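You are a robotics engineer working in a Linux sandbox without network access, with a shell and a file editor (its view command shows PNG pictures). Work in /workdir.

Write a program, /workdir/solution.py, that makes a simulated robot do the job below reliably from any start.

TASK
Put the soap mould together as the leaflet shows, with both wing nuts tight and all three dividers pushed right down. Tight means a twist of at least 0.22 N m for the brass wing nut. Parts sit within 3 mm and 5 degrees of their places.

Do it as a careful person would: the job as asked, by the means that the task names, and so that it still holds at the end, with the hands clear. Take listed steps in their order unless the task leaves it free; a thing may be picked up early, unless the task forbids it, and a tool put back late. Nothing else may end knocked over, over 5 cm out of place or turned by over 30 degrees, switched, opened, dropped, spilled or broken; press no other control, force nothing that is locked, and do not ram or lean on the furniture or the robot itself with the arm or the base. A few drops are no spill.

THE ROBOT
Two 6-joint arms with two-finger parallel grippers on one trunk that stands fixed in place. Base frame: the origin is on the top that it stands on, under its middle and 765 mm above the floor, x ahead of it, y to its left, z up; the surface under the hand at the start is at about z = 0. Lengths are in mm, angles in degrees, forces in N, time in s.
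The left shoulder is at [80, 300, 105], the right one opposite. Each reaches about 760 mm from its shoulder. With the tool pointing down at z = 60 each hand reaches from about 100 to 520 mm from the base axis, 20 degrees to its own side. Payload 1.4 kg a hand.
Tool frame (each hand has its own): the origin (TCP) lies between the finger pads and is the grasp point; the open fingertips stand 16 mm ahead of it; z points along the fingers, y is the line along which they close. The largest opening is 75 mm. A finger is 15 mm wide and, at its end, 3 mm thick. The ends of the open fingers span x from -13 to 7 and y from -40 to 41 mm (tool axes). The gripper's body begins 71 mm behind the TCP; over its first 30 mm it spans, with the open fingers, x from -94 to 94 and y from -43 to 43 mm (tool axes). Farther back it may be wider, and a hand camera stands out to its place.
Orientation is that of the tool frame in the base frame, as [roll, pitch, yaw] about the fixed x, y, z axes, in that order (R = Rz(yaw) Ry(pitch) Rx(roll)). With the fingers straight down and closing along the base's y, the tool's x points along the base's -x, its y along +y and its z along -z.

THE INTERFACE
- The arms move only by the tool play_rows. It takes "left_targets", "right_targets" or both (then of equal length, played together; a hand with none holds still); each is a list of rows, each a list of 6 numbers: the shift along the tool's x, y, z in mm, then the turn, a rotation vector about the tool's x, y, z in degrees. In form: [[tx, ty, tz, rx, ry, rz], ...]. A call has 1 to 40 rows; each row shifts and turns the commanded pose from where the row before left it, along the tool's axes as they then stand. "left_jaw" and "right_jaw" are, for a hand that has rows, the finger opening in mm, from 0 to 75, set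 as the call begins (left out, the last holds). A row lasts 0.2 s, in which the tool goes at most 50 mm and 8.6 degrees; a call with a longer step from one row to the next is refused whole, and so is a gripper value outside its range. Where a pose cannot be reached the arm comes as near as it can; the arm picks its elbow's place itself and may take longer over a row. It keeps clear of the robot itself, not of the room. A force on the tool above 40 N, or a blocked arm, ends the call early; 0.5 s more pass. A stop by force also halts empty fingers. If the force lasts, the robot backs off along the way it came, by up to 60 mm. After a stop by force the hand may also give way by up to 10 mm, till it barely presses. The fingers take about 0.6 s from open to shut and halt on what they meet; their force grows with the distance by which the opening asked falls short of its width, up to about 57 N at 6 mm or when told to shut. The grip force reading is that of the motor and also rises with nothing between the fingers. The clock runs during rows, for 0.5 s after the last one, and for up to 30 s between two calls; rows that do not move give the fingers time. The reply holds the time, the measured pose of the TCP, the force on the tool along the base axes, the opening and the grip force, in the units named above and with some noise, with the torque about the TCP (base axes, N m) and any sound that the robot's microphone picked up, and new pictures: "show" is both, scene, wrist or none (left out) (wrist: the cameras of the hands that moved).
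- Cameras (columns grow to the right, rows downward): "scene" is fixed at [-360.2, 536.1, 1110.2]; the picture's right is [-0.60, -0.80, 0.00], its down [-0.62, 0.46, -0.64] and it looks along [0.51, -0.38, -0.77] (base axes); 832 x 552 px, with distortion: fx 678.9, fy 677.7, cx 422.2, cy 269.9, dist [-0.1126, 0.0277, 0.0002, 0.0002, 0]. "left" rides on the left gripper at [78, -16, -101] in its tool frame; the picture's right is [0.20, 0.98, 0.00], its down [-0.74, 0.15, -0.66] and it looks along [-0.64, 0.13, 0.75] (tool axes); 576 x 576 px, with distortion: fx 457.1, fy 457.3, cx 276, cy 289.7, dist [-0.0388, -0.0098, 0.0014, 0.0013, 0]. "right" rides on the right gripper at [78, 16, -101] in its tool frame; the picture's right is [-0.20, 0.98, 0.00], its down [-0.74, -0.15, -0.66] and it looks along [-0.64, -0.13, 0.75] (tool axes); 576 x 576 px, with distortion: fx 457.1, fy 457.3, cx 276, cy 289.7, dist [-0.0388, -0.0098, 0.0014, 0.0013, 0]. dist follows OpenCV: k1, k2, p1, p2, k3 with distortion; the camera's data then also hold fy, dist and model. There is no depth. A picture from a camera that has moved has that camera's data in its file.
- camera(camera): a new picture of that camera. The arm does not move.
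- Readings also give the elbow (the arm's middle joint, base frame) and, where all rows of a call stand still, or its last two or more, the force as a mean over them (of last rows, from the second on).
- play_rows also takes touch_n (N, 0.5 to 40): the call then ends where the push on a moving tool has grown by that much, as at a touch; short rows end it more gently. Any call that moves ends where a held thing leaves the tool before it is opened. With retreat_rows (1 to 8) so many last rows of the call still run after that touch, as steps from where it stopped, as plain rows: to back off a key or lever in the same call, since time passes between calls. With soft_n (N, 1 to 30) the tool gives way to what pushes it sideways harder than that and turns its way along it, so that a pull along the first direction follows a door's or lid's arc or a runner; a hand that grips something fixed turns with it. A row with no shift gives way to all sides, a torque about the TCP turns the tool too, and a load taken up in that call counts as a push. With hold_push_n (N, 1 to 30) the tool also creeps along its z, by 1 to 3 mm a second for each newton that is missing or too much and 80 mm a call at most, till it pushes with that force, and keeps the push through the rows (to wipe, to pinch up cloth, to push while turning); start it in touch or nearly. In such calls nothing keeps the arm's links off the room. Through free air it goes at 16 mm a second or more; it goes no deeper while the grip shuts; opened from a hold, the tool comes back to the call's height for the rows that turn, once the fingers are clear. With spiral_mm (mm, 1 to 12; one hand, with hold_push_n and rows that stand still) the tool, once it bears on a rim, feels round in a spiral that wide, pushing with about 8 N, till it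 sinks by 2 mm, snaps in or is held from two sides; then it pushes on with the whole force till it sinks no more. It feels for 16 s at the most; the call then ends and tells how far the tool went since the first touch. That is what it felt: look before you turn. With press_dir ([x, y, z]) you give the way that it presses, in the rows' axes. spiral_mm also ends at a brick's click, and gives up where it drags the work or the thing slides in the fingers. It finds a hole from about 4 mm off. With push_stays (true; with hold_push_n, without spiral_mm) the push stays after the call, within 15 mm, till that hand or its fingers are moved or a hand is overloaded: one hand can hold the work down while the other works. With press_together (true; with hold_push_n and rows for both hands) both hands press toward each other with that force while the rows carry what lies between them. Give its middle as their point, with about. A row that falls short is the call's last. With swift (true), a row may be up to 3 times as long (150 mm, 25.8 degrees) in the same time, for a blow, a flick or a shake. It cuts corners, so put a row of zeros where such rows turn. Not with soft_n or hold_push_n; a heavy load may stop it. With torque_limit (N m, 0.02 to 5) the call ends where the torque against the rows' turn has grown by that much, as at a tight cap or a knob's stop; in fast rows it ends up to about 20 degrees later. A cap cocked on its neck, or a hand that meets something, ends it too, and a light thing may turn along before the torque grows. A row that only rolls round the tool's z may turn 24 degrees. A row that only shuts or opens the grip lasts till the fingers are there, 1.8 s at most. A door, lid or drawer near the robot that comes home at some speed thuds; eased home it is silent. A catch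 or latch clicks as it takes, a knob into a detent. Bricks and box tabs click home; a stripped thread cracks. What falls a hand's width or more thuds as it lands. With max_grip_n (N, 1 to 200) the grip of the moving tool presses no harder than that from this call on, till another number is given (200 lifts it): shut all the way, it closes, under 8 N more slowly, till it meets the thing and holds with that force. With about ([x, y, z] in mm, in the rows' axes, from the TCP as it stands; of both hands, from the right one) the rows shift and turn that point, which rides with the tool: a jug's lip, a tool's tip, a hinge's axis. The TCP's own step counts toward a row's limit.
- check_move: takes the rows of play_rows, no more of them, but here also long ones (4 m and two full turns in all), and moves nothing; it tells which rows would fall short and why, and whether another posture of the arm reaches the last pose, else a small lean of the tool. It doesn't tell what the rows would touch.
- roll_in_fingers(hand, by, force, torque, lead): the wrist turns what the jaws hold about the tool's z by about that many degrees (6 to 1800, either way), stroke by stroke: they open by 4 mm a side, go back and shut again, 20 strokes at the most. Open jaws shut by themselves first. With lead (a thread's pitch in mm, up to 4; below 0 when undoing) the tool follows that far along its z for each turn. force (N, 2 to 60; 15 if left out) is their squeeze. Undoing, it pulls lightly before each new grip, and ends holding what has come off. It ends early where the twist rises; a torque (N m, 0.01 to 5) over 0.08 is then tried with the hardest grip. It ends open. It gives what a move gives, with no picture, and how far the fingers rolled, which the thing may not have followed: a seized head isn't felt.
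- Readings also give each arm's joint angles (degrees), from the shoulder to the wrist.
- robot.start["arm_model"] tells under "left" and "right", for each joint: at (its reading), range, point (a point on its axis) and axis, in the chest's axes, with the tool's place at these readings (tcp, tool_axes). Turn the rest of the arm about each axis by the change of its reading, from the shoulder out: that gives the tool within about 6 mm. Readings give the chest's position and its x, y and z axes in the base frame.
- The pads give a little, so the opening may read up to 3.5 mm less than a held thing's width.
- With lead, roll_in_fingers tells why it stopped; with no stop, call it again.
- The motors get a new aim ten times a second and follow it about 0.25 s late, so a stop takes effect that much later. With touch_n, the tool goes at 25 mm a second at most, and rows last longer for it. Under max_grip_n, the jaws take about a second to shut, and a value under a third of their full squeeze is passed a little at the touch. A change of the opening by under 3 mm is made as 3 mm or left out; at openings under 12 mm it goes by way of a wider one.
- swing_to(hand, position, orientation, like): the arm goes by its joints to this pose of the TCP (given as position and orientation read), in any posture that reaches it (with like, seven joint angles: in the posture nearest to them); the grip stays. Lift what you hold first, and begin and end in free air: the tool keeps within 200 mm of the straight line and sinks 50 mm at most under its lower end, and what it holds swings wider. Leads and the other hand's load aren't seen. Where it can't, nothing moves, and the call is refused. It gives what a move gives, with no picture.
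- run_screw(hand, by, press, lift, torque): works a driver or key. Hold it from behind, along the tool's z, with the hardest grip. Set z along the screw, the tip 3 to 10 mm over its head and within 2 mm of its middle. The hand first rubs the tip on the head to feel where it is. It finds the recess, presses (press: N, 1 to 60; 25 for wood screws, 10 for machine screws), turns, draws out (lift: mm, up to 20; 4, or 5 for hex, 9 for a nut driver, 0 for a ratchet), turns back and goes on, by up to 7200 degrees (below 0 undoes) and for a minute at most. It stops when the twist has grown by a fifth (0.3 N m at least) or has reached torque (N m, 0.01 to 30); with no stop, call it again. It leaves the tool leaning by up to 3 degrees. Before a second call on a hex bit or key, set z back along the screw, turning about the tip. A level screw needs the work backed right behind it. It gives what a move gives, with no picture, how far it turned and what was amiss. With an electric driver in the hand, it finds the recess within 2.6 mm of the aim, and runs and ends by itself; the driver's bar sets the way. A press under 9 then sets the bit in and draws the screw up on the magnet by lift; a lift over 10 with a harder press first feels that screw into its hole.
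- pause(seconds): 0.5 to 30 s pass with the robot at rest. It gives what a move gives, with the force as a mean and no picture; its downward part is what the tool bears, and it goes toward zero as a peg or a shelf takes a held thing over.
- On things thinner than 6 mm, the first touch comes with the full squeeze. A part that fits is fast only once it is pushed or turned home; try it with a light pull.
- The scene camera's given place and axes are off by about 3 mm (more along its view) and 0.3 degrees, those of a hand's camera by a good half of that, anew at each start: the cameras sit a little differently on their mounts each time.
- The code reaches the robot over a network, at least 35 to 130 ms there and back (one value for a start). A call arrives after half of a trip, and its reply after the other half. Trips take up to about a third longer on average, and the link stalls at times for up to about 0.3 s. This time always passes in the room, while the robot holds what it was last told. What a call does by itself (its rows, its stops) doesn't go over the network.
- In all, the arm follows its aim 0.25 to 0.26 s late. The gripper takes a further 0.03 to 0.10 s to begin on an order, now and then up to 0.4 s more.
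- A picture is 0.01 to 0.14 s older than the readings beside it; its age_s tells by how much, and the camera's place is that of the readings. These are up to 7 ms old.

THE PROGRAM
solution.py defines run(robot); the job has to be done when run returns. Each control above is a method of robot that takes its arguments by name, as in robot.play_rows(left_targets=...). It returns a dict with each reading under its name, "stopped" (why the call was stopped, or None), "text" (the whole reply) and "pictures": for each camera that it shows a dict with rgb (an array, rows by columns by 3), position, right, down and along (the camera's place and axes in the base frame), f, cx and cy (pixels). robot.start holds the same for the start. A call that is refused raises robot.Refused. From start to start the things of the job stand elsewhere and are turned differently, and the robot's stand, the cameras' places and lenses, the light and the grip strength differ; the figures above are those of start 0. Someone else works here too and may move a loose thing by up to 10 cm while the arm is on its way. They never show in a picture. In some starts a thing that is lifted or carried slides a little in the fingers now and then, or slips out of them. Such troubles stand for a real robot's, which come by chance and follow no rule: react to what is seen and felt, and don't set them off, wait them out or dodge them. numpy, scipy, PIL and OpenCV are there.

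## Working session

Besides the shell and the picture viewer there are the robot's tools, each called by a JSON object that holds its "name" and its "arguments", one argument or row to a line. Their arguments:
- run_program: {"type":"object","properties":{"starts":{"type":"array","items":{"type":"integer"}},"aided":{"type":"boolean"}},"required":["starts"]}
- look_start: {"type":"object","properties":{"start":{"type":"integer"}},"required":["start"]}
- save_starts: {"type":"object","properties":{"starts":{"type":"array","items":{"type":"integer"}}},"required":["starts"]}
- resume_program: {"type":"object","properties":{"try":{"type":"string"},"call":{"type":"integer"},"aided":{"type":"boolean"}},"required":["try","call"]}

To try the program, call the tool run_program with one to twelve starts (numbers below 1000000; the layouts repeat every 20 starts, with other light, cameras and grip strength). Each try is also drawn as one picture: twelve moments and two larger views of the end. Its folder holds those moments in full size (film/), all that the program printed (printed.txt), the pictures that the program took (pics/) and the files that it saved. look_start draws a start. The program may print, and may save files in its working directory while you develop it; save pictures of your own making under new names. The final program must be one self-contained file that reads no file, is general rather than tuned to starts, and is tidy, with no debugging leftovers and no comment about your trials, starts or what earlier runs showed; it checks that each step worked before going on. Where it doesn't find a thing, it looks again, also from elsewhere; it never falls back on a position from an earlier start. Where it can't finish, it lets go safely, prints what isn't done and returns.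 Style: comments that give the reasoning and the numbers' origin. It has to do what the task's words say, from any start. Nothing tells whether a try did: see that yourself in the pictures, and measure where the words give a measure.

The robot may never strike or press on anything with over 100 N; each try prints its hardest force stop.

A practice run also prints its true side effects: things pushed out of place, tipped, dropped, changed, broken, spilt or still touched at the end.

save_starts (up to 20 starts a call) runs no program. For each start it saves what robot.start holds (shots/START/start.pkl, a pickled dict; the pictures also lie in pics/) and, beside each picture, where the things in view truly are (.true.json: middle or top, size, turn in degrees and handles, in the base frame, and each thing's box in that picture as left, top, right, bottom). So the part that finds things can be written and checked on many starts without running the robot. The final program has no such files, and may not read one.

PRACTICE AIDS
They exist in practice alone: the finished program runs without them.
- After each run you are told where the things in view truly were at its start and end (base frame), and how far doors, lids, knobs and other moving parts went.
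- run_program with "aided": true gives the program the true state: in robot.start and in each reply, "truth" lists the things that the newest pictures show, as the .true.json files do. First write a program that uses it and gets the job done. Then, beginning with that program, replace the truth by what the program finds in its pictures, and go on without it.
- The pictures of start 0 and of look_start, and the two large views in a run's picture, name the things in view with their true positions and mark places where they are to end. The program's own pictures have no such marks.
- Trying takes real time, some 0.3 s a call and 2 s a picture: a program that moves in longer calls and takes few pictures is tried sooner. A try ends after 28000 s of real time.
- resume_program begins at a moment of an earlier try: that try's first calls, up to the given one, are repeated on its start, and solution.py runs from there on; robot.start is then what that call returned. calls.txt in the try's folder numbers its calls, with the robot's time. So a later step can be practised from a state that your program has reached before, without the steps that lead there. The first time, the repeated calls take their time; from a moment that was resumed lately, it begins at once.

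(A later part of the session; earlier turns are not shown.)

```bash
cd /workdir && wc -l src/*.py && cat src/80_job.py
```

```text
     8 src/00_head.py
   101 src/10_geometry.py
    62 src/20_kinematics.py
   230 src/30_shapes.py
   417 src/40_vision.py
   336 src/50_world.py
   426 src/60_arm.py
   510 src/70_grasps.py
   819 src/80_job.py
  2909 total

# ----------------------------------------------------------------------------
# The job
# ----------------------------------------------------------------------------

class Descent:
    """Lowers a held part onto a seat, a pose on the base.

    Friction leaves the soft joints a few millimetres off their aim, by much the same
    each time that they go the same way; so the aim is offset by what the readings show.
    """

    def __init__(self, arm, seat):
        self.arm, self.part, self.seat = arm, arm.load, seat
        self.offset = np.zeros(6)
        self.nudge = np.zeros(6)        # where it wants to be, from the target: the way in may lie a little off

    def target(self):
        return self.arm.world.base.pose() @ self.seat

    def tool(self, height, offset=(0,) * 6):
        return self.target() @ shift(z=height) @ to_pose(offset) @ inverse(self.part.relative())

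    def error(self):
        return to_vector(inverse(self.target()) @ self.part.pose())

    def height(self):
        return self.error()[2]

    def move(self, height, step=3.0):
        self.arm.move(self.arm.steps(self.tool(height, self.offset + self.nudge), step))
        dev("   move", height, self.error(), self.arm.limb.force, self.offset)  # dev

    def learn(self, gain):
        """Offsets the aim by a share of the present error; more than 4 mm or 1 degree isn't friction."""
        limit = np.array([4, 4, 0, 1, 1, 1])
        self.offset = np.clip(self.offset - gain * (self.error() - self.nudge), -limit, limit)

    def near(self, height):
        """Comes down to just over a height, in steps from which it learns."""
        for above, gain in ((7.0, 0.8), (3.5, 0.6), (0.5, 0.5)):
            if self.height() > height + above + 2.5:
                self.move(height + above, 5 if above > 5 else 2)
                self.learn(gain)

    def try_elsewhere(self, tipped):
        """After landing on a rim. If that tipped the part in the fingers, the way in lies toward the end that sank."""
        x, y = self.arm.random.normal(0, 0.5, 2)
        self.nudge[:2] = np.clip(self.nudge[0] + 0.7 * np.sign(tipped), -1.4, 1.4) + x / 3 if abs(tipped) > 0.8 else x, y
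        self.offset /= 2


class Screwing:
    """Screws down a nut that sits on its stud: half a turn by the wing tips, let go, swing back, and so on."""

    TIGHT = 0.34        # N m as read: the 0.22 asked for, and up to 0.1 that is only the joints' friction
    OPEN = 66.0         # the fingers pass the wings by 10 mm

    def __init__(self, arms, world, nut):
        self.world, self.nut = world, nut
        self.arm = min(arms, key=lambda arm: norm(foot(arm.side)[:3, 3] - nut.middle()))
        self.stud = shift(np.copysign(STUD_X, nut.relative()[0, 3]), 0, WALL_TOP)
        self.offset = np.zeros(3)       # what the arm needs on top of a position to come to it
        self.yaws = self.choose_arc()

    def state(self):
        """The nut's turn, and its height over the lug."""
        T = inverse(self.stud) @ self.nut.relative()
        return yaw_of(T), np.clip(T[2, 3], 0, NUT_BITES)

    def note(self, yaw, height):
        """Puts the nut's model at that turn and height on its stud."""
        self.nut.place(self.world.base, self.stud @ shift(z=height) @ turn(Z, yaw), sigmas(0.4, 0.5, 0.5, 2))

    def tool(self, yaw, height):
        return self.world.base.pose() @ self.stud @ shift(z=height) @ turn(Z, yaw) @ self.grasp

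    def reached(self, yaw):
        """The turn (near that one) and the height at which the hand is."""
        T = inverse(self.tool(yaw, 0) @ inverse(self.grasp)) @ self.arm.pose() @ inverse(self.grasp)
        return yaw + yaw_of(T), T[2, 3]

    def room(self, q):
        """For postures: the degrees left to the joints' ends, with 3 mm of room from the robot counted as one."""
        gaps = np.minimum(self.arm.own_gap(q, self.OPEN), self.arm.gap_to_other(q, Arm.PARKED, self.OPEN) - 12)
        return np.minimum(joint_margin(q), np.nan_to_num(gaps) / 3) - 20 * self.arm.shuns(q)

    def choose_arc(self):
        """Picks the hand's lean, and 195 degrees of turn, that leave the joints and the robot's body most room."""
        arm, yaws, best = self.arm, np.arange(0, 560, 5.0), (-np.inf,)
        for lean in (0, -7, 7, -14, 14, -21, 21):
            # With the wing tips 10 mm ahead of the TCP, the fingertips stay 6 mm or more over the lug.
            self.grasp = shift(z=WING_TIP[1]) @ turn(X, lean) @ turn(Z, 90) @ pinch(-2.5, 10)
            room = self.room(arm.limb.solve(self.tool(yaws, NUT_BITES)))
            room = np.lib.stride_tricks.sliding_window_view(room, 40).min(1)
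            first = np.argmax(room)
            best = max(best, (min(room[first], 12) - abs(lean) / 7, self.grasp, yaws[first:first + 40]), key=lambda b: b[0])
        dev("arc", best[0], tilt_of(best[1] @ DOWN), best[2][0])  # dev
        self.grasp = best[1]
        return best[2]

    def arc(self, start, end, height, rate):
        """Aims (as read) that turn the hand about the stud, by at most `rate` degrees a row."""
        yaws = np.linspace(start, end, int(abs(end - start) / rate) + 2)[1:]
        return list(self.arm.as_read(shift(*self.offset) @ self.tool(yaws, height)))

    def look(self):
        """Measures where the mould has got to, for each stroke may shift it, and how the wings stand."""
        arm, nut, base = self.arm, self.nut, self.world.base
        base.loosen(sigmas(1.5, 0, 0, 0.6))
        shown, share = arm.snap([nut])[nut]
        if base.suspect:
            raise Trouble("the base isn't where it was")
        if shown > World.ENOUGH and share < World.FITS + 0.1:
            yaw, height = self.state()
            poses = base.pose() @ self.stud @ shift(z=height) @ turn(Z, np.arange(0, 180, 12.0))
            found = Hunt(self.world, nut).choose(self.world.view(arm.name, arm.picture), poses, sigmas(0.7, 1.5, 1, 7))
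            self.note(yaw_of(inverse(base.pose()) @ nut.pose()) if found else yaw, height)
            nut.suspect &= not (found or nut.fast)
            dev("  wings", found, yaw, self.state())  # dev
            if nut.suspect:
                raise Trouble("the nut isn't on its stud")

    def come_down(self):
        """Lowers the open hand round the nut, at the turn where the arm reaches highest."""
        arm = self.arm
        arm.other.park()
        q = arm.limb.solve(self.tool(self.yaws, LIFT))
        best = np.argmax(self.room(q).clip(max=10) + self.yaws / 200)
        arm.travel(q[best], self.OPEN)
        self.look()
        arm.go(self.tool(self.yaws[best], self.state()[1]), step=6)
        return self.yaws[best]

    def swing(self, yaw, height):
        """Opens the hand and turns it round the nut; the still rows give the fingers time."""
        self.arm.move([self.arm.aim] * 4 + self.arc(self.here, yaw, height, 15), self.OPEN, swift=True)
        self.here = yaw

    def swing_back(self, look, behind=0.0, below=0.0):
        """Swings back as far as the arc allows: to the wing tips, or that many degrees behind and mm below them."""
        first = self.yaws[0] + 12
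        for again in (False, True):
            yaw, height = np.add(self.state(), (behind, -below))
            if not again or abs((yaw - self.here + 90) % 180 - 90) > 6:
                self.swing(first + (yaw - first) % 180, height)
                self.offset[2] += 0.6 * (height - self.reached(self.here)[1])
                if look and not again:
                    self.look()

    def stroke(self, look):
        """Takes the nut by its wing tips and turns it as far as the arc goes. Returns whether it resisted."""
        arm, end = self.arm, self.yaws[0]
        self.swing_back(look)
        arm.set_jaw(0)
        if abs(arm.limb.opening + 1 - 2 * WING_TIP[0]) > 2.5:
            raise Trouble("the fingers miss the nut's wings")
        # Aiming 2 mm low presses with about 4 N: the thread catches, and the mould stays down.
        # As the turn begins, friction alone lets the torque grow by up to 0.2 N m.
        height = self.state()[1]
        stopped = arm.play(self.arc(self.here, end, height - 2, 8.2) + self.arc(end, end, height - 2, 1) * 2, torque_limit=0.3)
        yaw = self.reached((self.here + end) / 2)[0]
        height -= PITCH * (self.here - yaw) / 360
        dev("  stroke", self.here - yaw, self.reached(yaw)[1], height, arm.limb.opening, arm.limb.force, arm.limb.torque[2])  # dev
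        self.note(yaw, height)
        self.here = yaw if stopped else end
        if stopped:
            self.offset = (arm.pose() - self.tool(yaw, height - 1))[:3, 3]      # a stop resets the command
        if height < NUT_BITES - PITCH:
            for part in [self.nut] + self.world.of("side") + self.world.of("end"):
                part.fast = True
        return bool(stopped)

    def tighten(self):
        """Turns the nut on in small steps, reading the twist at rest. Returns whether it got tight within the arc.

        The wing tips would slip from the pads at 0.3 N m. So now the fingers take the boss, with the wings between them.
        """
        arm, twists, behind = self.arm, [0.0], 80
        self.swing_back(True, behind, 3)
        arm.set_jaw(0)
        height = self.state()[1]
        # Readings scatter by some 0.03 N m, so two in a row have to agree. The twist grows by 0.1 N m in 15 degrees.
        while min(twists[-2:]) < self.TIGHT and self.here > self.yaws[0]:
            self.here = max(self.here - np.clip(75 * (self.TIGHT - twists[-1]), 4, 12), self.yaws[0])
            arm.move(self.arc(self.here, self.here, height - 5, 1) * 4)
            twists.append(arm.limb.torque[2])
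            dev("  twist", self.here, twists[-1], arm.limb.opening, arm.limb.force, self.reached(self.here)[1])  # dev
        self.note(self.reached(self.here)[0] - behind, height)
        return min(twists[-2:]) >= self.TIGHT

    def run(self):
        """Screws the nut down and tightens it; a last picture has to show it down on the lug."""
        entry = self.here = self.come_down()
        # 12 half turns bring it down, and the thread may take two more to catch. The arc may run out once in tightening.
        tight = any(self.stroke(look=number % 2 == 1) and (self.tighten() or self.tighten()) for number in range(22))
        self.swing(entry, 2)
        self.arm.go(self.tool(entry, LIFT), step=8)
        self.look()
        dev("tight", tight / 50, self.state(), to_vector(self.world.base.pose()))  # dev
        if not tight or self.state()[1] > 4:
            raise Trouble("the nut doesn't screw down")
        self.nut.home = True


class Job:
    """Finds the things, and fills the mould's seats one after the other."""

    # Where the boards, the base and the leaflet are looked for first: x, y, and the usual turn.
    AREAS = {"right board": ((200, 440), (-380, -80), 0), "left board": ((200, 480), (180, 480), 0),
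             "base": ((200, 380), (-100, 220), 90), "leaflet": ((470, 680), (-120, 240), 90)}
    PATIENCE = 3600.0       # seconds; the job takes about 1000

    def __init__(self, robot):
        self.robot, self.world = robot, World(robot.start)
        self.left, self.right = self.arms = [Arm(robot, self.world, name) for name in ("left", "right")]
        self.left.other, self.right.other = self.right, self.left
        self.misses = collections.Counter()     # failed grips on each part since it was last moved
        self.pushes = collections.Counter()     # how often each part had to be pushed
        self.jams = collections.Counter()       # how often each part wouldn't go in
        self.presses = collections.Counter()    # how often the fingertips have pressed each divider

    def find(self, view, body):
        """Looks for a large thing all over its area of the overview."""
        xs, ys, yaw = self.AREAS[body.kind]
        x, y = grid(np.arange(*xs, 7.0), np.arange(*ys, 7.0))
        hunt = Hunt(self.world, body)
        poses = hunt.guess(view, turn(Z, yaw + np.arange(-20, 21, 4.0)), np.c_[x, y, 0 * x], 12, 5)
        body.suspect = not hunt.choose(view, poses, sigmas(6, 0.3, 0.05, 2.5))
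        for b in hunt.group:
            b.known = True
        dev("find", body.kind, to_vector(body.pose()), body.suspect)  # dev

    def park(self):
        """Parks both arms; one that is hemmed in by the other goes second."""
        for arm in self.arms + self.arms[:1]:
            with contextlib.suppress(NoWay):
                arm.park()

    def overview(self):
        return self.robot.camera(camera="scene")["pictures"]["scene"]

    def survey(self):
        """Finds the large things. Seeing them from several postures also tells where the arms truly are."""
        world, pictures = self.world, self.robot.start["pictures"]
        view = world.view("scene", pictures["scene"])
        large = (world.right_board, world.left_board, world.base, world.leaflet)
        for body in large:
            self.find(view, body)
        world.see(view)
        for arm in self.arms:
            world.see(world.view(arm.name, pictures[arm.name]))
        self.park()
        # With the arms out of the way, what they hid shows better.
        view = world.view("scene", self.overview())
        for body in large:
            if body.suspect:
                self.find(view, body)
        for arm in self.arms:
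            arm.snap()
        world.see(view)
        for arm, board in ((self.left, world.left_board), (self.right, world.right_board)):
            arm.look_at(world.base.middle(), [world.base], 300)
            arm.look_at(board.middle(), [board], 260)
        # The nuts lie loose; the search for them begins at the free end of their board.
        for nut in world.of("nut"):
            nut.place(None, world.right_board.pose() @ shift(-100, 30, BOARD_TOP), np.zeros(6))

    def visit(self, body, place, unlike=(), placed=True):
        """Looks closely at a place with the nearer free hand; if the body is `placed` there, so that it shows well.

        Returns that arm and the verdicts, or two None.
        """
        distance = np.clip(140 + body.shape.radius, 170, 280) if body.known or body.kind == "nut" else 270
        for arm in sorted(self.arms, key=lambda arm: -arm.side * place[1]):
            verdict = None if arm.load else arm.look_at(place, [body] * placed, distance, unlike)
            if verdict is not None:
                return arm, verdict
        return None, None

    def confirm(self, body, unlike=()):
        """Whether a close look, or else a second one from another side, bears out where a thing is thought to be."""
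        for _ in range(2):
            arm, verdict = self.visit(body, body.middle(), unlike)
            if arm is None:
                return not body.suspect
< truncated lines 298-533 >
...rt.relative()))  # dev
        return descent, arm.other if verdict else arm

    def insert(self, arm, seat):
        """Lowers the load into a seat. Where it lands on a rim instead, it is lifted a little and aimed anew."""
        part, world = arm.load, self.world
        descent, eye = self.hover(arm, seat)
        checkpoint(self, "hover", arm=arm, seat=seat)  # dev
        # A divider is only set into its push fit: it would slide in the fingers if they pressed it home.
        lowest, down, snug = (7, 12.5, SNUG) if part.kind in DIVIDERS else (-6, 2.5, 0)
        gates, pecks = list(GATES[part.kind]), 0
        while True:
            gate = gates.pop(0) if gates else 0
            if gate:
                descent.near(gate)
            # 8 mm beyond a rim, the soft arm presses with under 25 N.
            goal = max(gate - 8 if gate else descent.height() - 14, lowest)
            descent.move(goal)
            felt = descent.error()
            # A rim under one end tips the part with next to no force, which only a picture shows.
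            if gate or goal == lowest or felt[2] > goal + 3:
                world.base.loosen(sigmas(0.5, 0, 0, 0.2))
                self.gauge(arm, eye, 1)
            height, tipped = proud(part, descent.error()), descent.error()[4] - felt[4]
            dev("  down?", descent.error(), height, tipped)  # dev
            if height < down or goal + 3 < height < snug:
                break
            if height > goal + 5:
                pecks += 1
                if pecks > 8:
                    # Every second time, it is put down and looked at afresh.
                    self.jams[part] += 1
                    part.known = self.jams[part] % 2 == 1
                    raise Trouble(f"the {part.kind} doesn't go in")
                gates.insert(0, max(gate, felt[2], 4))
                descent.try_elsewhere(tipped * (part.kind != "nut"))
                descent.move(gates[0] + 10)
        dev("seated", part.kind, descent.error(), pecks)  # dev
        self.leave_seated(descent, eye)

    def leave_seated(self, descent, eye):
        """Lets go of a part that has been lowered into its seat, and checks that it stays there."""
        arm, part, world = descent.arm, descent.part, self.world
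        self.release(arm, world.base)
        if part.kind in DIVIDERS:
            # One that fits loosely drops the rest of the way.
            part.place(world.base, shift(z=-descent.height() / 2) @ part.relative(), sigmas(1, 4, 1.5, 0.7))
        share = max(hand.snap([part])[part][1] for hand in dict.fromkeys((arm, eye)))
        dev("left", part.kind, descent.error(), share)  # dev
        part.suspect = False
        if not ((share > World.FITS or self.confirm(part)) and self.note_seat(part)):
            part.known = False
            raise Trouble(f"the {part.kind} doesn't sit right")

    def settle(self, part):
        """Brings a divider that stands in its seat right home."""
        if part.kind == "short" and not self.presses[part]:
            # It mostly drops home by itself, and pressing could only swivel it.
            self.measure(part)
            if part.home or part.seat is None:
                return
        if abs(yaw_of(inverse(seat_of(part)) @ part.relative())) > SQUARE:
            self.square_up(part)
        else:
            self.press_home(part)

    def square_up(self, part):
        """Turns a swivelled divider square where it stands; if it were lifted, the other dividers might come along."""
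        seat = seat_of(part)
        hold = Plan(self.arms, self.world, part, seat[None]).in_place()
        self.grasp(part, hold)
        descent = Descent(hold.arm, seat)
        for _ in range(2):
            descent.move(descent.height() - 1, 1)
            descent.learn(0.8)
        dev("squared", descent.error())  # dev
        self.leave_seated(descent, descent.arm)

    def press_home(self, part):
        """Presses a divider down with the shut fingertips: the long one on its higher half, a short one on its middle."""
        length, top = part.shape.corners[:, [0, 2]].max(0) * (part.kind == "long", 1)
        spot = lambda: part.pose() @ shift(length * np.clip(40 * part.pose()[2, 0], -0.55, 0.55), 0, top)
        costs = [awkwardness(arm, arm.terrain(), shift(z=3) @ spot()[None], PRESSERS, 0, [shift(z=LIFT) @ spot()[None]])[0]
                 for arm in self.arms]
        side, number = np.unravel_index(np.argmin(costs), np.shape(costs))
        arm, hand = self.arms[side], PRESSERS.poses[number]
        self.presses[part] += 1
        if np.isfinite(np.min(costs)):
            dev("press", part.kind, arm.name, np.min(costs), to_vector(part.relative()))  # dev
            arm.travel(arm.limb.solve(shift(z=LIFT) @ spot() @ hand), 60)
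            if self.gainsays(arm, part):
                return self.search(part)
            arm.set_jaw(0)
            arm.go(shift(z=4) @ spot() @ hand, 1.5, step=6)
            arm.bear_down()
            arm.go(shift(z=LIFT) @ spot() @ hand, step=8)
        self.measure(part)

    def measure(self, part):
        """Looks how far down a divider is, and how square."""
        part.loosen(sigmas(0.5, 1.5 + 3 * (not part.home), *((1.5, 0.3) if part.kind == "long" else (0.5, 2.5))))
        if not (self.confirm(part) and self.note_seat(part)):
            self.search(part)
        dev("measured", part.kind, part.seat, part.home, to_vector(part.relative()))  # dev

    def release(self, arm, support):
        """Eases off, so that the soft arm won't spring forward, then opens and rises. The part now rests on the support."""
        part = arm.load
        arm.play(arm.steps(shift(z=-1) @ arm.pose(), 3))
        part.place(support, inverse(support.pose()) @ part.pose() if support else part.pose(), sigmas(1.5, 1.5, 1.5, 1))
        arm.load = None
        arm.set_jaw(min(arm.limb.opening + 1 + LEAVE_GAP, 75))
        arm.go(shift(z=LIFT) @ arm.pose(), step=8)

    def set_down(self, arm, place):
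        """Lowers the load onto a resting place, 4 mm at a time till it sinks no more, and lets go."""
        part = arm.load
        floor = apply(place, part.shape.corners)[:, 2].min()
        tool = lambda height: shift(z=height) @ place @ inverse(part.relative())
        height = lambda: apply(part.pose(), part.shape.corners)[:, 2].min() - floor
        arm.require(arm.limb.solve(tool(0)))
        arm.travel(arm.limb.solve(tool(LIFT - 10)))
        if part.known:
            self.check_load(arm)
        arm.go(tool(6), step=6)
        for _ in range(6):
            before = height()
            arm.play(arm.steps(tool(before - 4), 2))
            dev("lower", height(), arm.limb.force)  # dev
            if height() > before - 1.5 or height() < -1:
                break
        self.release(arm, None)
        if part.kind == "nut":
            part.known = False      # it rocks as it comes to rest, so it is looked for anew
        elif part.known:
            arm.snap([part])
        dev("  set down", to_vector(inverse(place) @ part.pose()), tilt_of(part.pose()))  # dev

    def let_go(self, arm):
        """Puts the load down however it is held, at a near spot where it gets lowest; it may tip over there."""
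        part = arm.load
        points = np.vstack([hand_points(arm.side, arm.limb.opening + TAKE_GAP), arm.load_points(250)])
        x, y = handy_spots(self.world, 20.0)
        spot, yaw = grid(range(len(x)), (0, -30, 30, -60, 60, 90))
        tools = shift(x[spot], y[spot]) @ turn(Z, yaw) @ shift(*-arm.pose()[:2, 3]) @ arm.pose()
        points = apply(tools, points)
        terrain = arm.terrain()
        drop, roomy = ((points[..., 2] - terrain.under(points, margin)).min(1) for margin in (3, 30))
        q = arm.limb.solve(shift(z=-drop) @ tools)
        merit = drop + roomy - 0.05 * norm(tools[:, :2, 3] - arm.pose()[:2, 3], axis=1)
        possible = (joint_margin(q) > 8) & (arm.own_gap(q) > 25) & (arm.link_gap(q, terrain) > 10) & ~arm.shuns(q)
        best = np.argmax(np.where(possible, merit, -np.inf))
        part.known = False
        self.set_down(arm, shift(z=-drop[best]) @ tools[best] @ part.relative())

    def push(self, plan):
        """Pushes a loose part to a better spot with the fingertips. Returns whether there was a way to."""
        part = plan.part
        arm, first, way = plan.push(self.left.random, self.pushes[part])
        self.pushes[part] += 1
        if arm:
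            dev("push", part.kind, arm.name, to_vector(first), way)  # dev
            arm.set_jaw(PUSHERS.width)
            arm.require(arm.limb.solve(first))
            arm.travel(arm.limb.solve(shift(z=LIFT) @ first))
            arm.snap()
            part.known, self.misses[part] = False, 0
            arm.go(first, 2, step=5)
            # In stretches of some 25 mm, so that the height is put right between them.
            count = int(norm(way) / 30) + 1
            for pose in between(first, shift(*way) @ first, np.arange(1, count + 1) / count):
                arm.go(pose, step=5)
                part.place(None, shift(*(0.7 * way / count)) @ part.pose(), np.zeros(6))
            arm.go(shift(z=LIFT) @ arm.pose(), step=8)
        return arm is not None

    def choose(self, kind, number):
        """Picks the part for a seat, and the first carry. One that lies on the base is in the way, and goes first."""
        world, options = self.world, []
        parts = [part for part in world.of(kind) if part.seat is None]
        base = inverse(world.base.pose())
        on_base = [part for part in parts
                   if (np.abs(apply(base @ part.pose(), part.shape.points)[:, :2]) < (140, 85)).all(1).any()]
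        moves = [(part, number, 0) for part in on_base or parts]
        if (kind, number) == ("short", 1):
            # A short divider can't be stood on the table, but it can wait for another grasp in the near seat.
            near = [part for part in world.of(kind) if part.seat == 0]
            moves += [(part, 1, Plan.HOP) for part in near]
            moves += [(part, 0, Plan.HOP) for part in on_base or parts if not near]
        for part, seat, extra in moves:
            plan = Plan(self.arms, world, part, seats_of(kind)[seat])
            carry = plan.from_rest()
            options.append((carry.cost + extra, plan, carry))
        return min(options, key=lambda option: option[0])[1:]

    def fit(self, kind, number):
        """Makes one move toward filling a seat: a carry, or the screwing or pressing down of what stands there."""
        world = self.world
        part = next((part for part in world.of(kind) if part.seat == number), None)
        if part and kind == "nut":
            return Screwing(self.arms, world, part).run()
        if part:
            return self.settle(part)
        arm = next((arm for arm in self.arms if arm.load), None)
        if arm and arm.load.kind != kind:
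            self.let_go(arm)
            return
        if arm:
            plan = Plan(self.arms, world, arm.load, seats_of(kind)[number])
        else:
            plan, carry = self.choose(kind, number)
            hopeless = carry.cost > Plan.PUSH or self.misses[plan.part] > 3
            if hopeless and plan.part.parent is None and self.push(plan):
                return
            if not np.isfinite(carry.cost):
                plan.part.suspect = True
                raise Trouble(f"no way to bring the {kind} to its place")
            arm = carry.hold.arm
            dev("carry", kind, arm.name, carry.cost, carry.seat is not None, to_vector(carry.hold.grasp), to_vector(carry.place))  # dev
            self.take(plan.part, carry.hold)
        carry = plan.from_hand(arm)
        dev("held", carry.cost, carry.seat is not None, carry.heir is not None, to_vector(carry.hold.grasp), to_vector(carry.place))  # dev
        if not np.isfinite(carry.cost):
            self.let_go(arm)
        elif carry.heir:
            self.pass_over(carry)
        elif carry.seat is None:
            self.set_down(arm, carry.place)
        else:
            self.insert(arm, carry.seat)

    def open_steps(self):
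        """The leaflet's steps that are still to do. The far short divider goes first, for it may need the near seat."""
        steps = [("side", 0), ("side", 1), ("end", 0), ("end", 1), ("nut", 0), ("nut", 1), ("long", 0), ("short", 1), ("short", 0)]
        return [(kind, number) for kind, number in steps
                if not any(part.seat == number and part.home for part in self.world.of(kind))]

    def recover(self):
        """After trouble: the hands let go of all but their loads and rise clear; a load that sits badly is put down."""
        for arm in self.arms:
            if not arm.load and arm.jaw < 1:
                arm.set_jaw(min(arm.limb.opening + 10, 75))
            arm.rise_clear()
            if arm.load and not arm.load.known:
                self.let_go(arm)

    def assemble(self):
        """Works through the steps. After any trouble it looks again and plans afresh from what it finds."""
        tries, stuck = collections.Counter(), False
        while self.open_steps():
            step = self.open_steps()[0]
            # What was in an arm's way a while ago needn't be any longer.
            if tries[step] % 5 == 0:
                for arm in self.arms:
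                    arm.refused = arm.refused[:0]
            tries[step] += 1
            if tries[step] > 25 or self.left.limb.time > self.PATIENCE:
                raise Trouble(f"the {step[0]} can't be fitted")
            try:
                if stuck:
                    self.recover()
                stuck = False
                self.review()
                if step in self.open_steps()[:1]:
                    self.fit(*step)
                # The short dividers ride on the long one, so if they are still down at the end, all three are.
                for part in [] if self.open_steps() else self.world.of("short"):
                    self.measure(part)
            except Trouble as trouble:
                dev("TROUBLE", trouble)  # dev
                stuck = True
            checkpoint(self, step[0] + "_stuck" * stuck)  # dev

    def finish(self):
        """Leaves the hands empty and clear, and says what isn't done."""
        with contextlib.suppress(Trouble):
            self.recover()
        for arm in self.arms:
            with contextlib.suppress(Trouble):
                if arm.load:
                    self.let_go(arm)
        with contextlib.suppress(Trouble):
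            self.park()
        undone = ", ".join(f"{kind} {number + 1}" for kind, number in self.open_steps())
        print(f"Not done: {undone}." if undone else "The mould is together.")

    def run(self):
        try:
            self.survey()
            checkpoint(self, "survey")  # dev
            self.assemble()
        except (Trouble, self.robot.Refused) as trouble:
            print(f"Giving up: {trouble}.")
        self.finish()


def run(robot):
    Job(robot).run()
```

```bash
cd /workdir && sed -n 290,535p src/80_job.py
```

```text
        return False

    def examine(self, body, place, patience=1):
        """Whether a lost thing turns up near a place; it gives up after `patience` looks that show nothing."""
        hunt, first, unlike, votes = Hunt(self.world, body), place, [], 0
        while patience and len(unlike) < 5:
            arm, _ = self.visit(body, place, unlike, votes > 0)
            if arm is None:
                break
            votes = hunt.add(arm.name, arm.picture, place)
            if votes > 1:
                body.known = True
                self.world.see(self.world.view(arm.name, arm.picture), [body])
                dev("found", body.kind, body.middle(), tilt_of(body.pose()))  # dev
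                return True
            patience -= votes < 1
            place = body.middle() if votes > 0 else first
            unlike.append(arm.line_of_sight(place))
        body.place(None, shift(*(first - body.shape.middle)), np.zeros(6))
        return False

    def haunts(self, body):
        """Where to look for a lost thing, and how patiently: where it was, where the overview hints, then all over."""
        last = body.middle() * (1, 1, 0) + (0, 0, 20)
        yield last, 2
        self.park()
        Hunt(self.world, body).add("scene", self.overview(), last)
        yield body.middle(), 2
        x, y = grid((130, 280, 430), np.arange(-450, 451, 150.0))
        for place in sorted(np.c_[x, y, 0 * x + 20], key=lambda place: norm(place - last)):
            yield place, 1
        yield last, 3

    def search(self, body):
        """Finds a thing anew."""
        body.known, body.seat, body.home = False, None, False
        if not any(self.examine(body, *haunt) for haunt in self.haunts(body)):
            raise Trouble(f"the {body.kind} is lost")
        if body.kind in GRASPS:
            self.note_seat(body)

    def note_seat(self, part):
        """If a part stands in one of its seats, it rides on the base from now on. Returns whether it does."""
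        nut, short, divider = part.kind == "nut", part.kind == "short", part.kind in DIVIDERS
        base, pose = self.world.base, part.pose()
        # Down in the mould a short divider's slot doesn't show; but upside down it couldn't have got there.
        if short and pose[2, 2] < 0:
            pose = pose @ part.shape.turned_over(X)
        # A divider is judged by its upper edge: the rest lies in shade, where it may seem to lean as it can't.
        mark = shift(*(part.shape.middle * (1, 1, 1 + divider)))
        most_aside, most_height, most_lean, most_swivel = SEATED[part.kind]
        for number, seats in enumerate(seats_of(part.kind)):
            seat, off = min(zip(seats, inverse(base.pose() @ seats @ mark) @ pose @ mark), key=lambda pair: abs(yaw_of(pair[1])))
            error = np.r_[off[:3, 3], 0, -off[2, 0] / RAD, yaw_of(off)]
            # The walls keep a short divider level, better than the pictures can tell.
            height = error[2] if short else proud(part, error)
            if norm(error[:2]) < most_aside and height < most_height and tilt_of(off) < most_lean and abs(error[5]) < most_swivel:
                # The pictures are good to about 1 mm; the oftener a divider was pressed, the likelier that is all it is.
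                allowed = min(1.4 + 0.5 * self.presses[part], 3) if divider else 3
                unpressed = part.kind == "long" and not self.presses[part]
                part.seat, part.home = number, height < allowed and abs(error[5]) < SQUARE and not (nut or unpressed)
                # Of the errors, it keeps those that its seat has the play for.
                kept = (0, 0, 1, 0, 0, 1) if nut or short else (1, 0.5, not part.home, 0, not part.home, 0)
                part.place(base, seat @ to_pose(error * kept), sigmas(0.4, 0.7, 1, 2) if nut or short else sigmas(0.4, 0.4, 0.3, 0.1))
                self.world.of("long")[0].fast |= short
                return True
        return False

    def review(self):
        """Makes sure of every thing that is missing or that a picture has cast doubt on.

        It goes round twice, for the looks at one thing may show that another has moved.
        """
        for body in self.world.bodies * 2:
            if body is not self.world.leaflet and body not in (self.left.load, self.right.load):
                doubtful = body.suspect and not body.fast
                if not body.known or (doubtful and (body.kind == "nut" or not self.confirm(body))):
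                    self.search(body)
                body.suspect = False

    def gainsays(self, arm, body):
        """Takes a picture. Returns whether the thing ought to show in it where it is thought to be, and doesn't."""
        shown, share = arm.snap([body])[body]
        body.suspect = shown > 2 and share < World.FITS
        return body.suspect

    def miss(self, part, hold, why):
        """Gives up a grip. If that happens twice running, the next one will be different."""
        part.suspect = True
        self.misses[part] += 1
        if self.misses[part] > 1:
            hold.arm.shun(hold.arm.limb.solve(part.pose() @ hold.grasp))
        raise Trouble(f"the {part.kind} {why}")

    def seize(self, part, hold, way, stages):
        """Brings the open hand in along a direction, looking from each of these distances, and shuts it on the part."""
        arm, terrain = hold.arm, hold.arm.terrain(without=part)
        for distance in (*stages, 0):
            if self.gainsays(arm, part):
                self.miss(part, hold, "isn't where it was")
            # The part may prove to lie a little lower or more aslant than the plan took it to.
            points = apply(part.pose() @ hold.grasp, hand_points(arm.side, hold.opening))
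            dip = (terrain.under(points) + 1 - points[:, 2]).max().clip(0)
            if dip > 5:
                self.miss(part, hold, "has shifted")
            grasp = shift(z=dip) @ part.pose() @ hold.grasp
            arm.go(shift(*(distance * way)) @ grasp, 1.5 if hold.press or not distance else None, step=8 if distance else 4)
        if hold.press:
            arm.move(arm.steps(shift(*(-hold.press * way)) @ grasp, 2))
        off = to_vector(inverse(part.pose() @ hold.grasp) @ arm.pose())
        arm.set_jaw(0)
        dev("gripped", off, arm.limb.opening, "tilt", tilt_of(arm.pose() @ DOWN), "sink", self.world.sinking(part), arm.limb.force[2])  # dev
        # The pads give, so the opening reads a little under the width.
        if abs(arm.limb.opening + 1.2 - hold.width) > 2.4 + hold.slack:
            self.miss(part, hold, f"holds the fingers {arm.limb.opening} mm apart")
        self.misses[part] = self.presses[part] = 0
        # The pads centre the part, and square it up if it has flat faces.
        flat = part.kind != "nut"
        off *= (1, 0, 1, 0, 1, 0) if flat else (1, 0, 1, 1, 1, 1)
        if isinstance(part.parent, Body):
            part.parent.loosen(sigmas(0.7, 0, 0, 0.3))
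        part.place(arm.limb.tool, inverse(hold.grasp @ to_pose(off)), np.zeros(6))
        part.loosen((1.2, 0.4, 1.2, 0.8 if hold.width < 50 else 2.5, 1.2, 0.8) if flat else (1.5, 0.4, 1.5, 4, 10, 4), shift())
        arm.load, arm.grip, part.seat, part.home = part, arm.limb.opening, None, False

    def gauge(self, arm, eye, slid):
        """Measures anew how a part sits in the hand, for it may have tipped, or slid by about that many mm.

        Returns False if the picture shows that it isn't anywhere near there.
        """
        part, pads = arm.load, shift(-2, 0, 10)
        before, doubt = part.relative(), np.array([slid, 0.1, slid, 0.2, 4, 0.2])
        part.loosen(doubt, pads)
        shown, share = eye.snap([part])[part]
        if shown < World.ENOUGH or share > World.FITS + 0.12:
            return True
        view = self.world.view(eye.name, eye.picture)
        tipped = arm.pose() @ pads @ turn(Y, np.arange(-30, 31, 5.0)) @ inverse(pads) @ before
        sunk = shift(z=-slid * np.array([2.5, 5, 7.5, 10])) @ arm.pose() @ before
        found = Hunt(self.world, part).choose(view, [*tipped, *sunk], 1.5 * doubt, arm.pose() @ pads)
        part.place(arm.limb.tool, inverse(arm.pose()) @ part.pose() if found else before, doubt + 0.5, pads)
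        self.world.see(view, [part])
        dev("  gauge", found, to_vector(inverse(before) @ part.relative()))  # dev
        return not part.suspect

    def check_load(self, arm):
        """Looks whether the part is still in the hand, and how."""
        if not self.gauge(arm, arm, 3):
            arm.load.known = False
            raise Trouble(f"the {arm.load.kind} has slid in the fingers")

    def grasp(self, part, hold):
        """Grips a part where it rests."""
        arm, grasp = hold.arm, part.pose() @ hold.grasp
        raised = shift(z=np.clip(self.world.sinking(part), 0, 3)) @ grasp
        (way,), (length,) = run_ins(arm, arm.terrain(without=part), part, raised[None], hold.opening)
        arm.set_jaw(hold.opening)
        try:
            arm.require(arm.limb.solve(grasp))
            arm.travel(arm.limb.solve(arm.clear_above(shift(*(length * way[:2]), LIFT) @ grasp)))
        except NoWay:
            arm.shun(arm.limb.solve(grasp))
            raise
        if part.kind == "nut":
            # Its height is known best from what it rests on; it may have rocked or rolled since it was seen.
            part.place(None, shift(z=np.clip(self.world.sinking(part), -4, 4)) @ part.pose(), sigmas(2, 0.7, 0, 2))
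            part.loosen((0, 0, 0, 10, 2, 4), part.pose() @ shift(z=9))
        self.seize(part, hold, way, [12] if way[2] > 0.95 else [length, min(length, 12)])

    def take(self, part, hold):
        """Picks a part up, and checks how it has come to sit in the hand."""
        arm, lift, seat = hold.arm, lift_of(self.world, part), None if part.seat is None else seat_of(part)
        self.grasp(part, hold)
        lifted = shift(z=lift) @ arm.pose()
        if seat is not None:
            self.unslot(Descent(arm, seat))
        arm.go(lifted, step=8)
        arm.rise_clear()
        self.check_load(arm)
        # If it has slid down in the fingers, it may not be clear yet.
        arm.rise_clear()

    def unslot(self, descent):
        """Draws a short divider just out of its slot. If the long one comes along, both go back while the ribs guide it."""
        long = self.world.of("long")[0]
        descent.move(GATES["short"][-1] + 4)
        if self.gainsays(descent.arm, long):
            descent.move(7)
            long.loosen(sigmas(1, 4, 1.5, 0.3))
            long.home = False
            self.leave_seated(descent, descent.arm)
            raise Trouble("the long divider clings to the short one")

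    def pass_over(self, carry):
        """Passes the load to the other hand."""
        giver, heir, hold = carry.hold.arm, carry.heir.arm, carry.heir
        part, away = giver.load, shift(z=-Meeting.AWAY)
        if not heir.parked():
            self.park()
        giver.travel(giver.limb.solve(carry.place @ inverse(part.relative())))
        self.check_load(giver)
        carry.hold.grasp = inverse(part.relative())
        if np.isinf(Meeting(part, carry.hold, hold).tightness(4.5)):
            raise Trouble(f"the {part.kind} has slid in the fingers")
        heir.travel(heir.limb.solve(part.pose() @ hold.grasp @ away), hold.opening)
        try:
            self.seize(part, hold, -heir.pose()[:3, 2], [35, 12])
            giver.load = None
        finally:
            leaver = giver if heir.load else heir
            leaver.set_jaw(min(giver.limb.opening + 1 + LEAVE_GAP, 75) if heir.load else hold.opening)
            leaver.go(leaver.pose() @ away, step=8)
        self.check_load(heir)

    def hover(self, arm, seat):
        """Brings the part over its seat. Returns the descent, and the hand to watch it: if it can, the other one."""
        part = arm.load
        descent = Descent(arm, seat)
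        entry = ENTRY[part.kind]
        arm.require(arm.limb.solve(descent.tool(0)))
        arm.travel(arm.limb.solve(descent.tool(entry + HOVER)))
        self.check_load(arm)
        target = descent.target()[:3, 3] + (0, 0, entry)
        # The hand's own camera looks along the pads, so the other one had best look across them.
        along = unit(np.cross(arm.pose()[:3, 1], UP))
        unlike = [arm.line_of_sight(target), unit(along - (0, 0, 0.7)), unit(-along - (0, 0, 0.7))]
        verdict = arm.other.look_at(target, [part, self.world.base], 200 if part.kind == "nut" else 240,
                                    unlike, [arm.limb.solve(descent.tool(0))])
        if self.world.base.suspect:
            raise Trouble("the base isn't where it was")
        if verdict and verdict[part][1] < World.FITS + 0.1:
            self.gauge(arm, arm.other, 3)
        dev("hover", descent.error(), "in hand", to_vector(part.relative()))  # dev
        return descent, arm.other if verdict else arm

    def insert(self, arm, seat):
        """Lowers the load into a seat. Where it lands on a rim instead, it is lifted a little and aimed anew."""
        part, world = arm.load, self.world
        descent, eye = self.hover(arm, seat)
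        checkpoint(self, "hover", arm=arm, seat=seat)  # dev
        # A divider is only set into its push fit: it would slide in the fingers if they pressed it home.
        lowest, down, snug = (7, 12.5, SNUG) if part.kind in DIVIDERS else (-6, 2.5, 0)
        gates, pecks = list(GATES[part.kind]), 0
        while True:
            gate = gates.pop(0) if gates else 0
            if gate:
```

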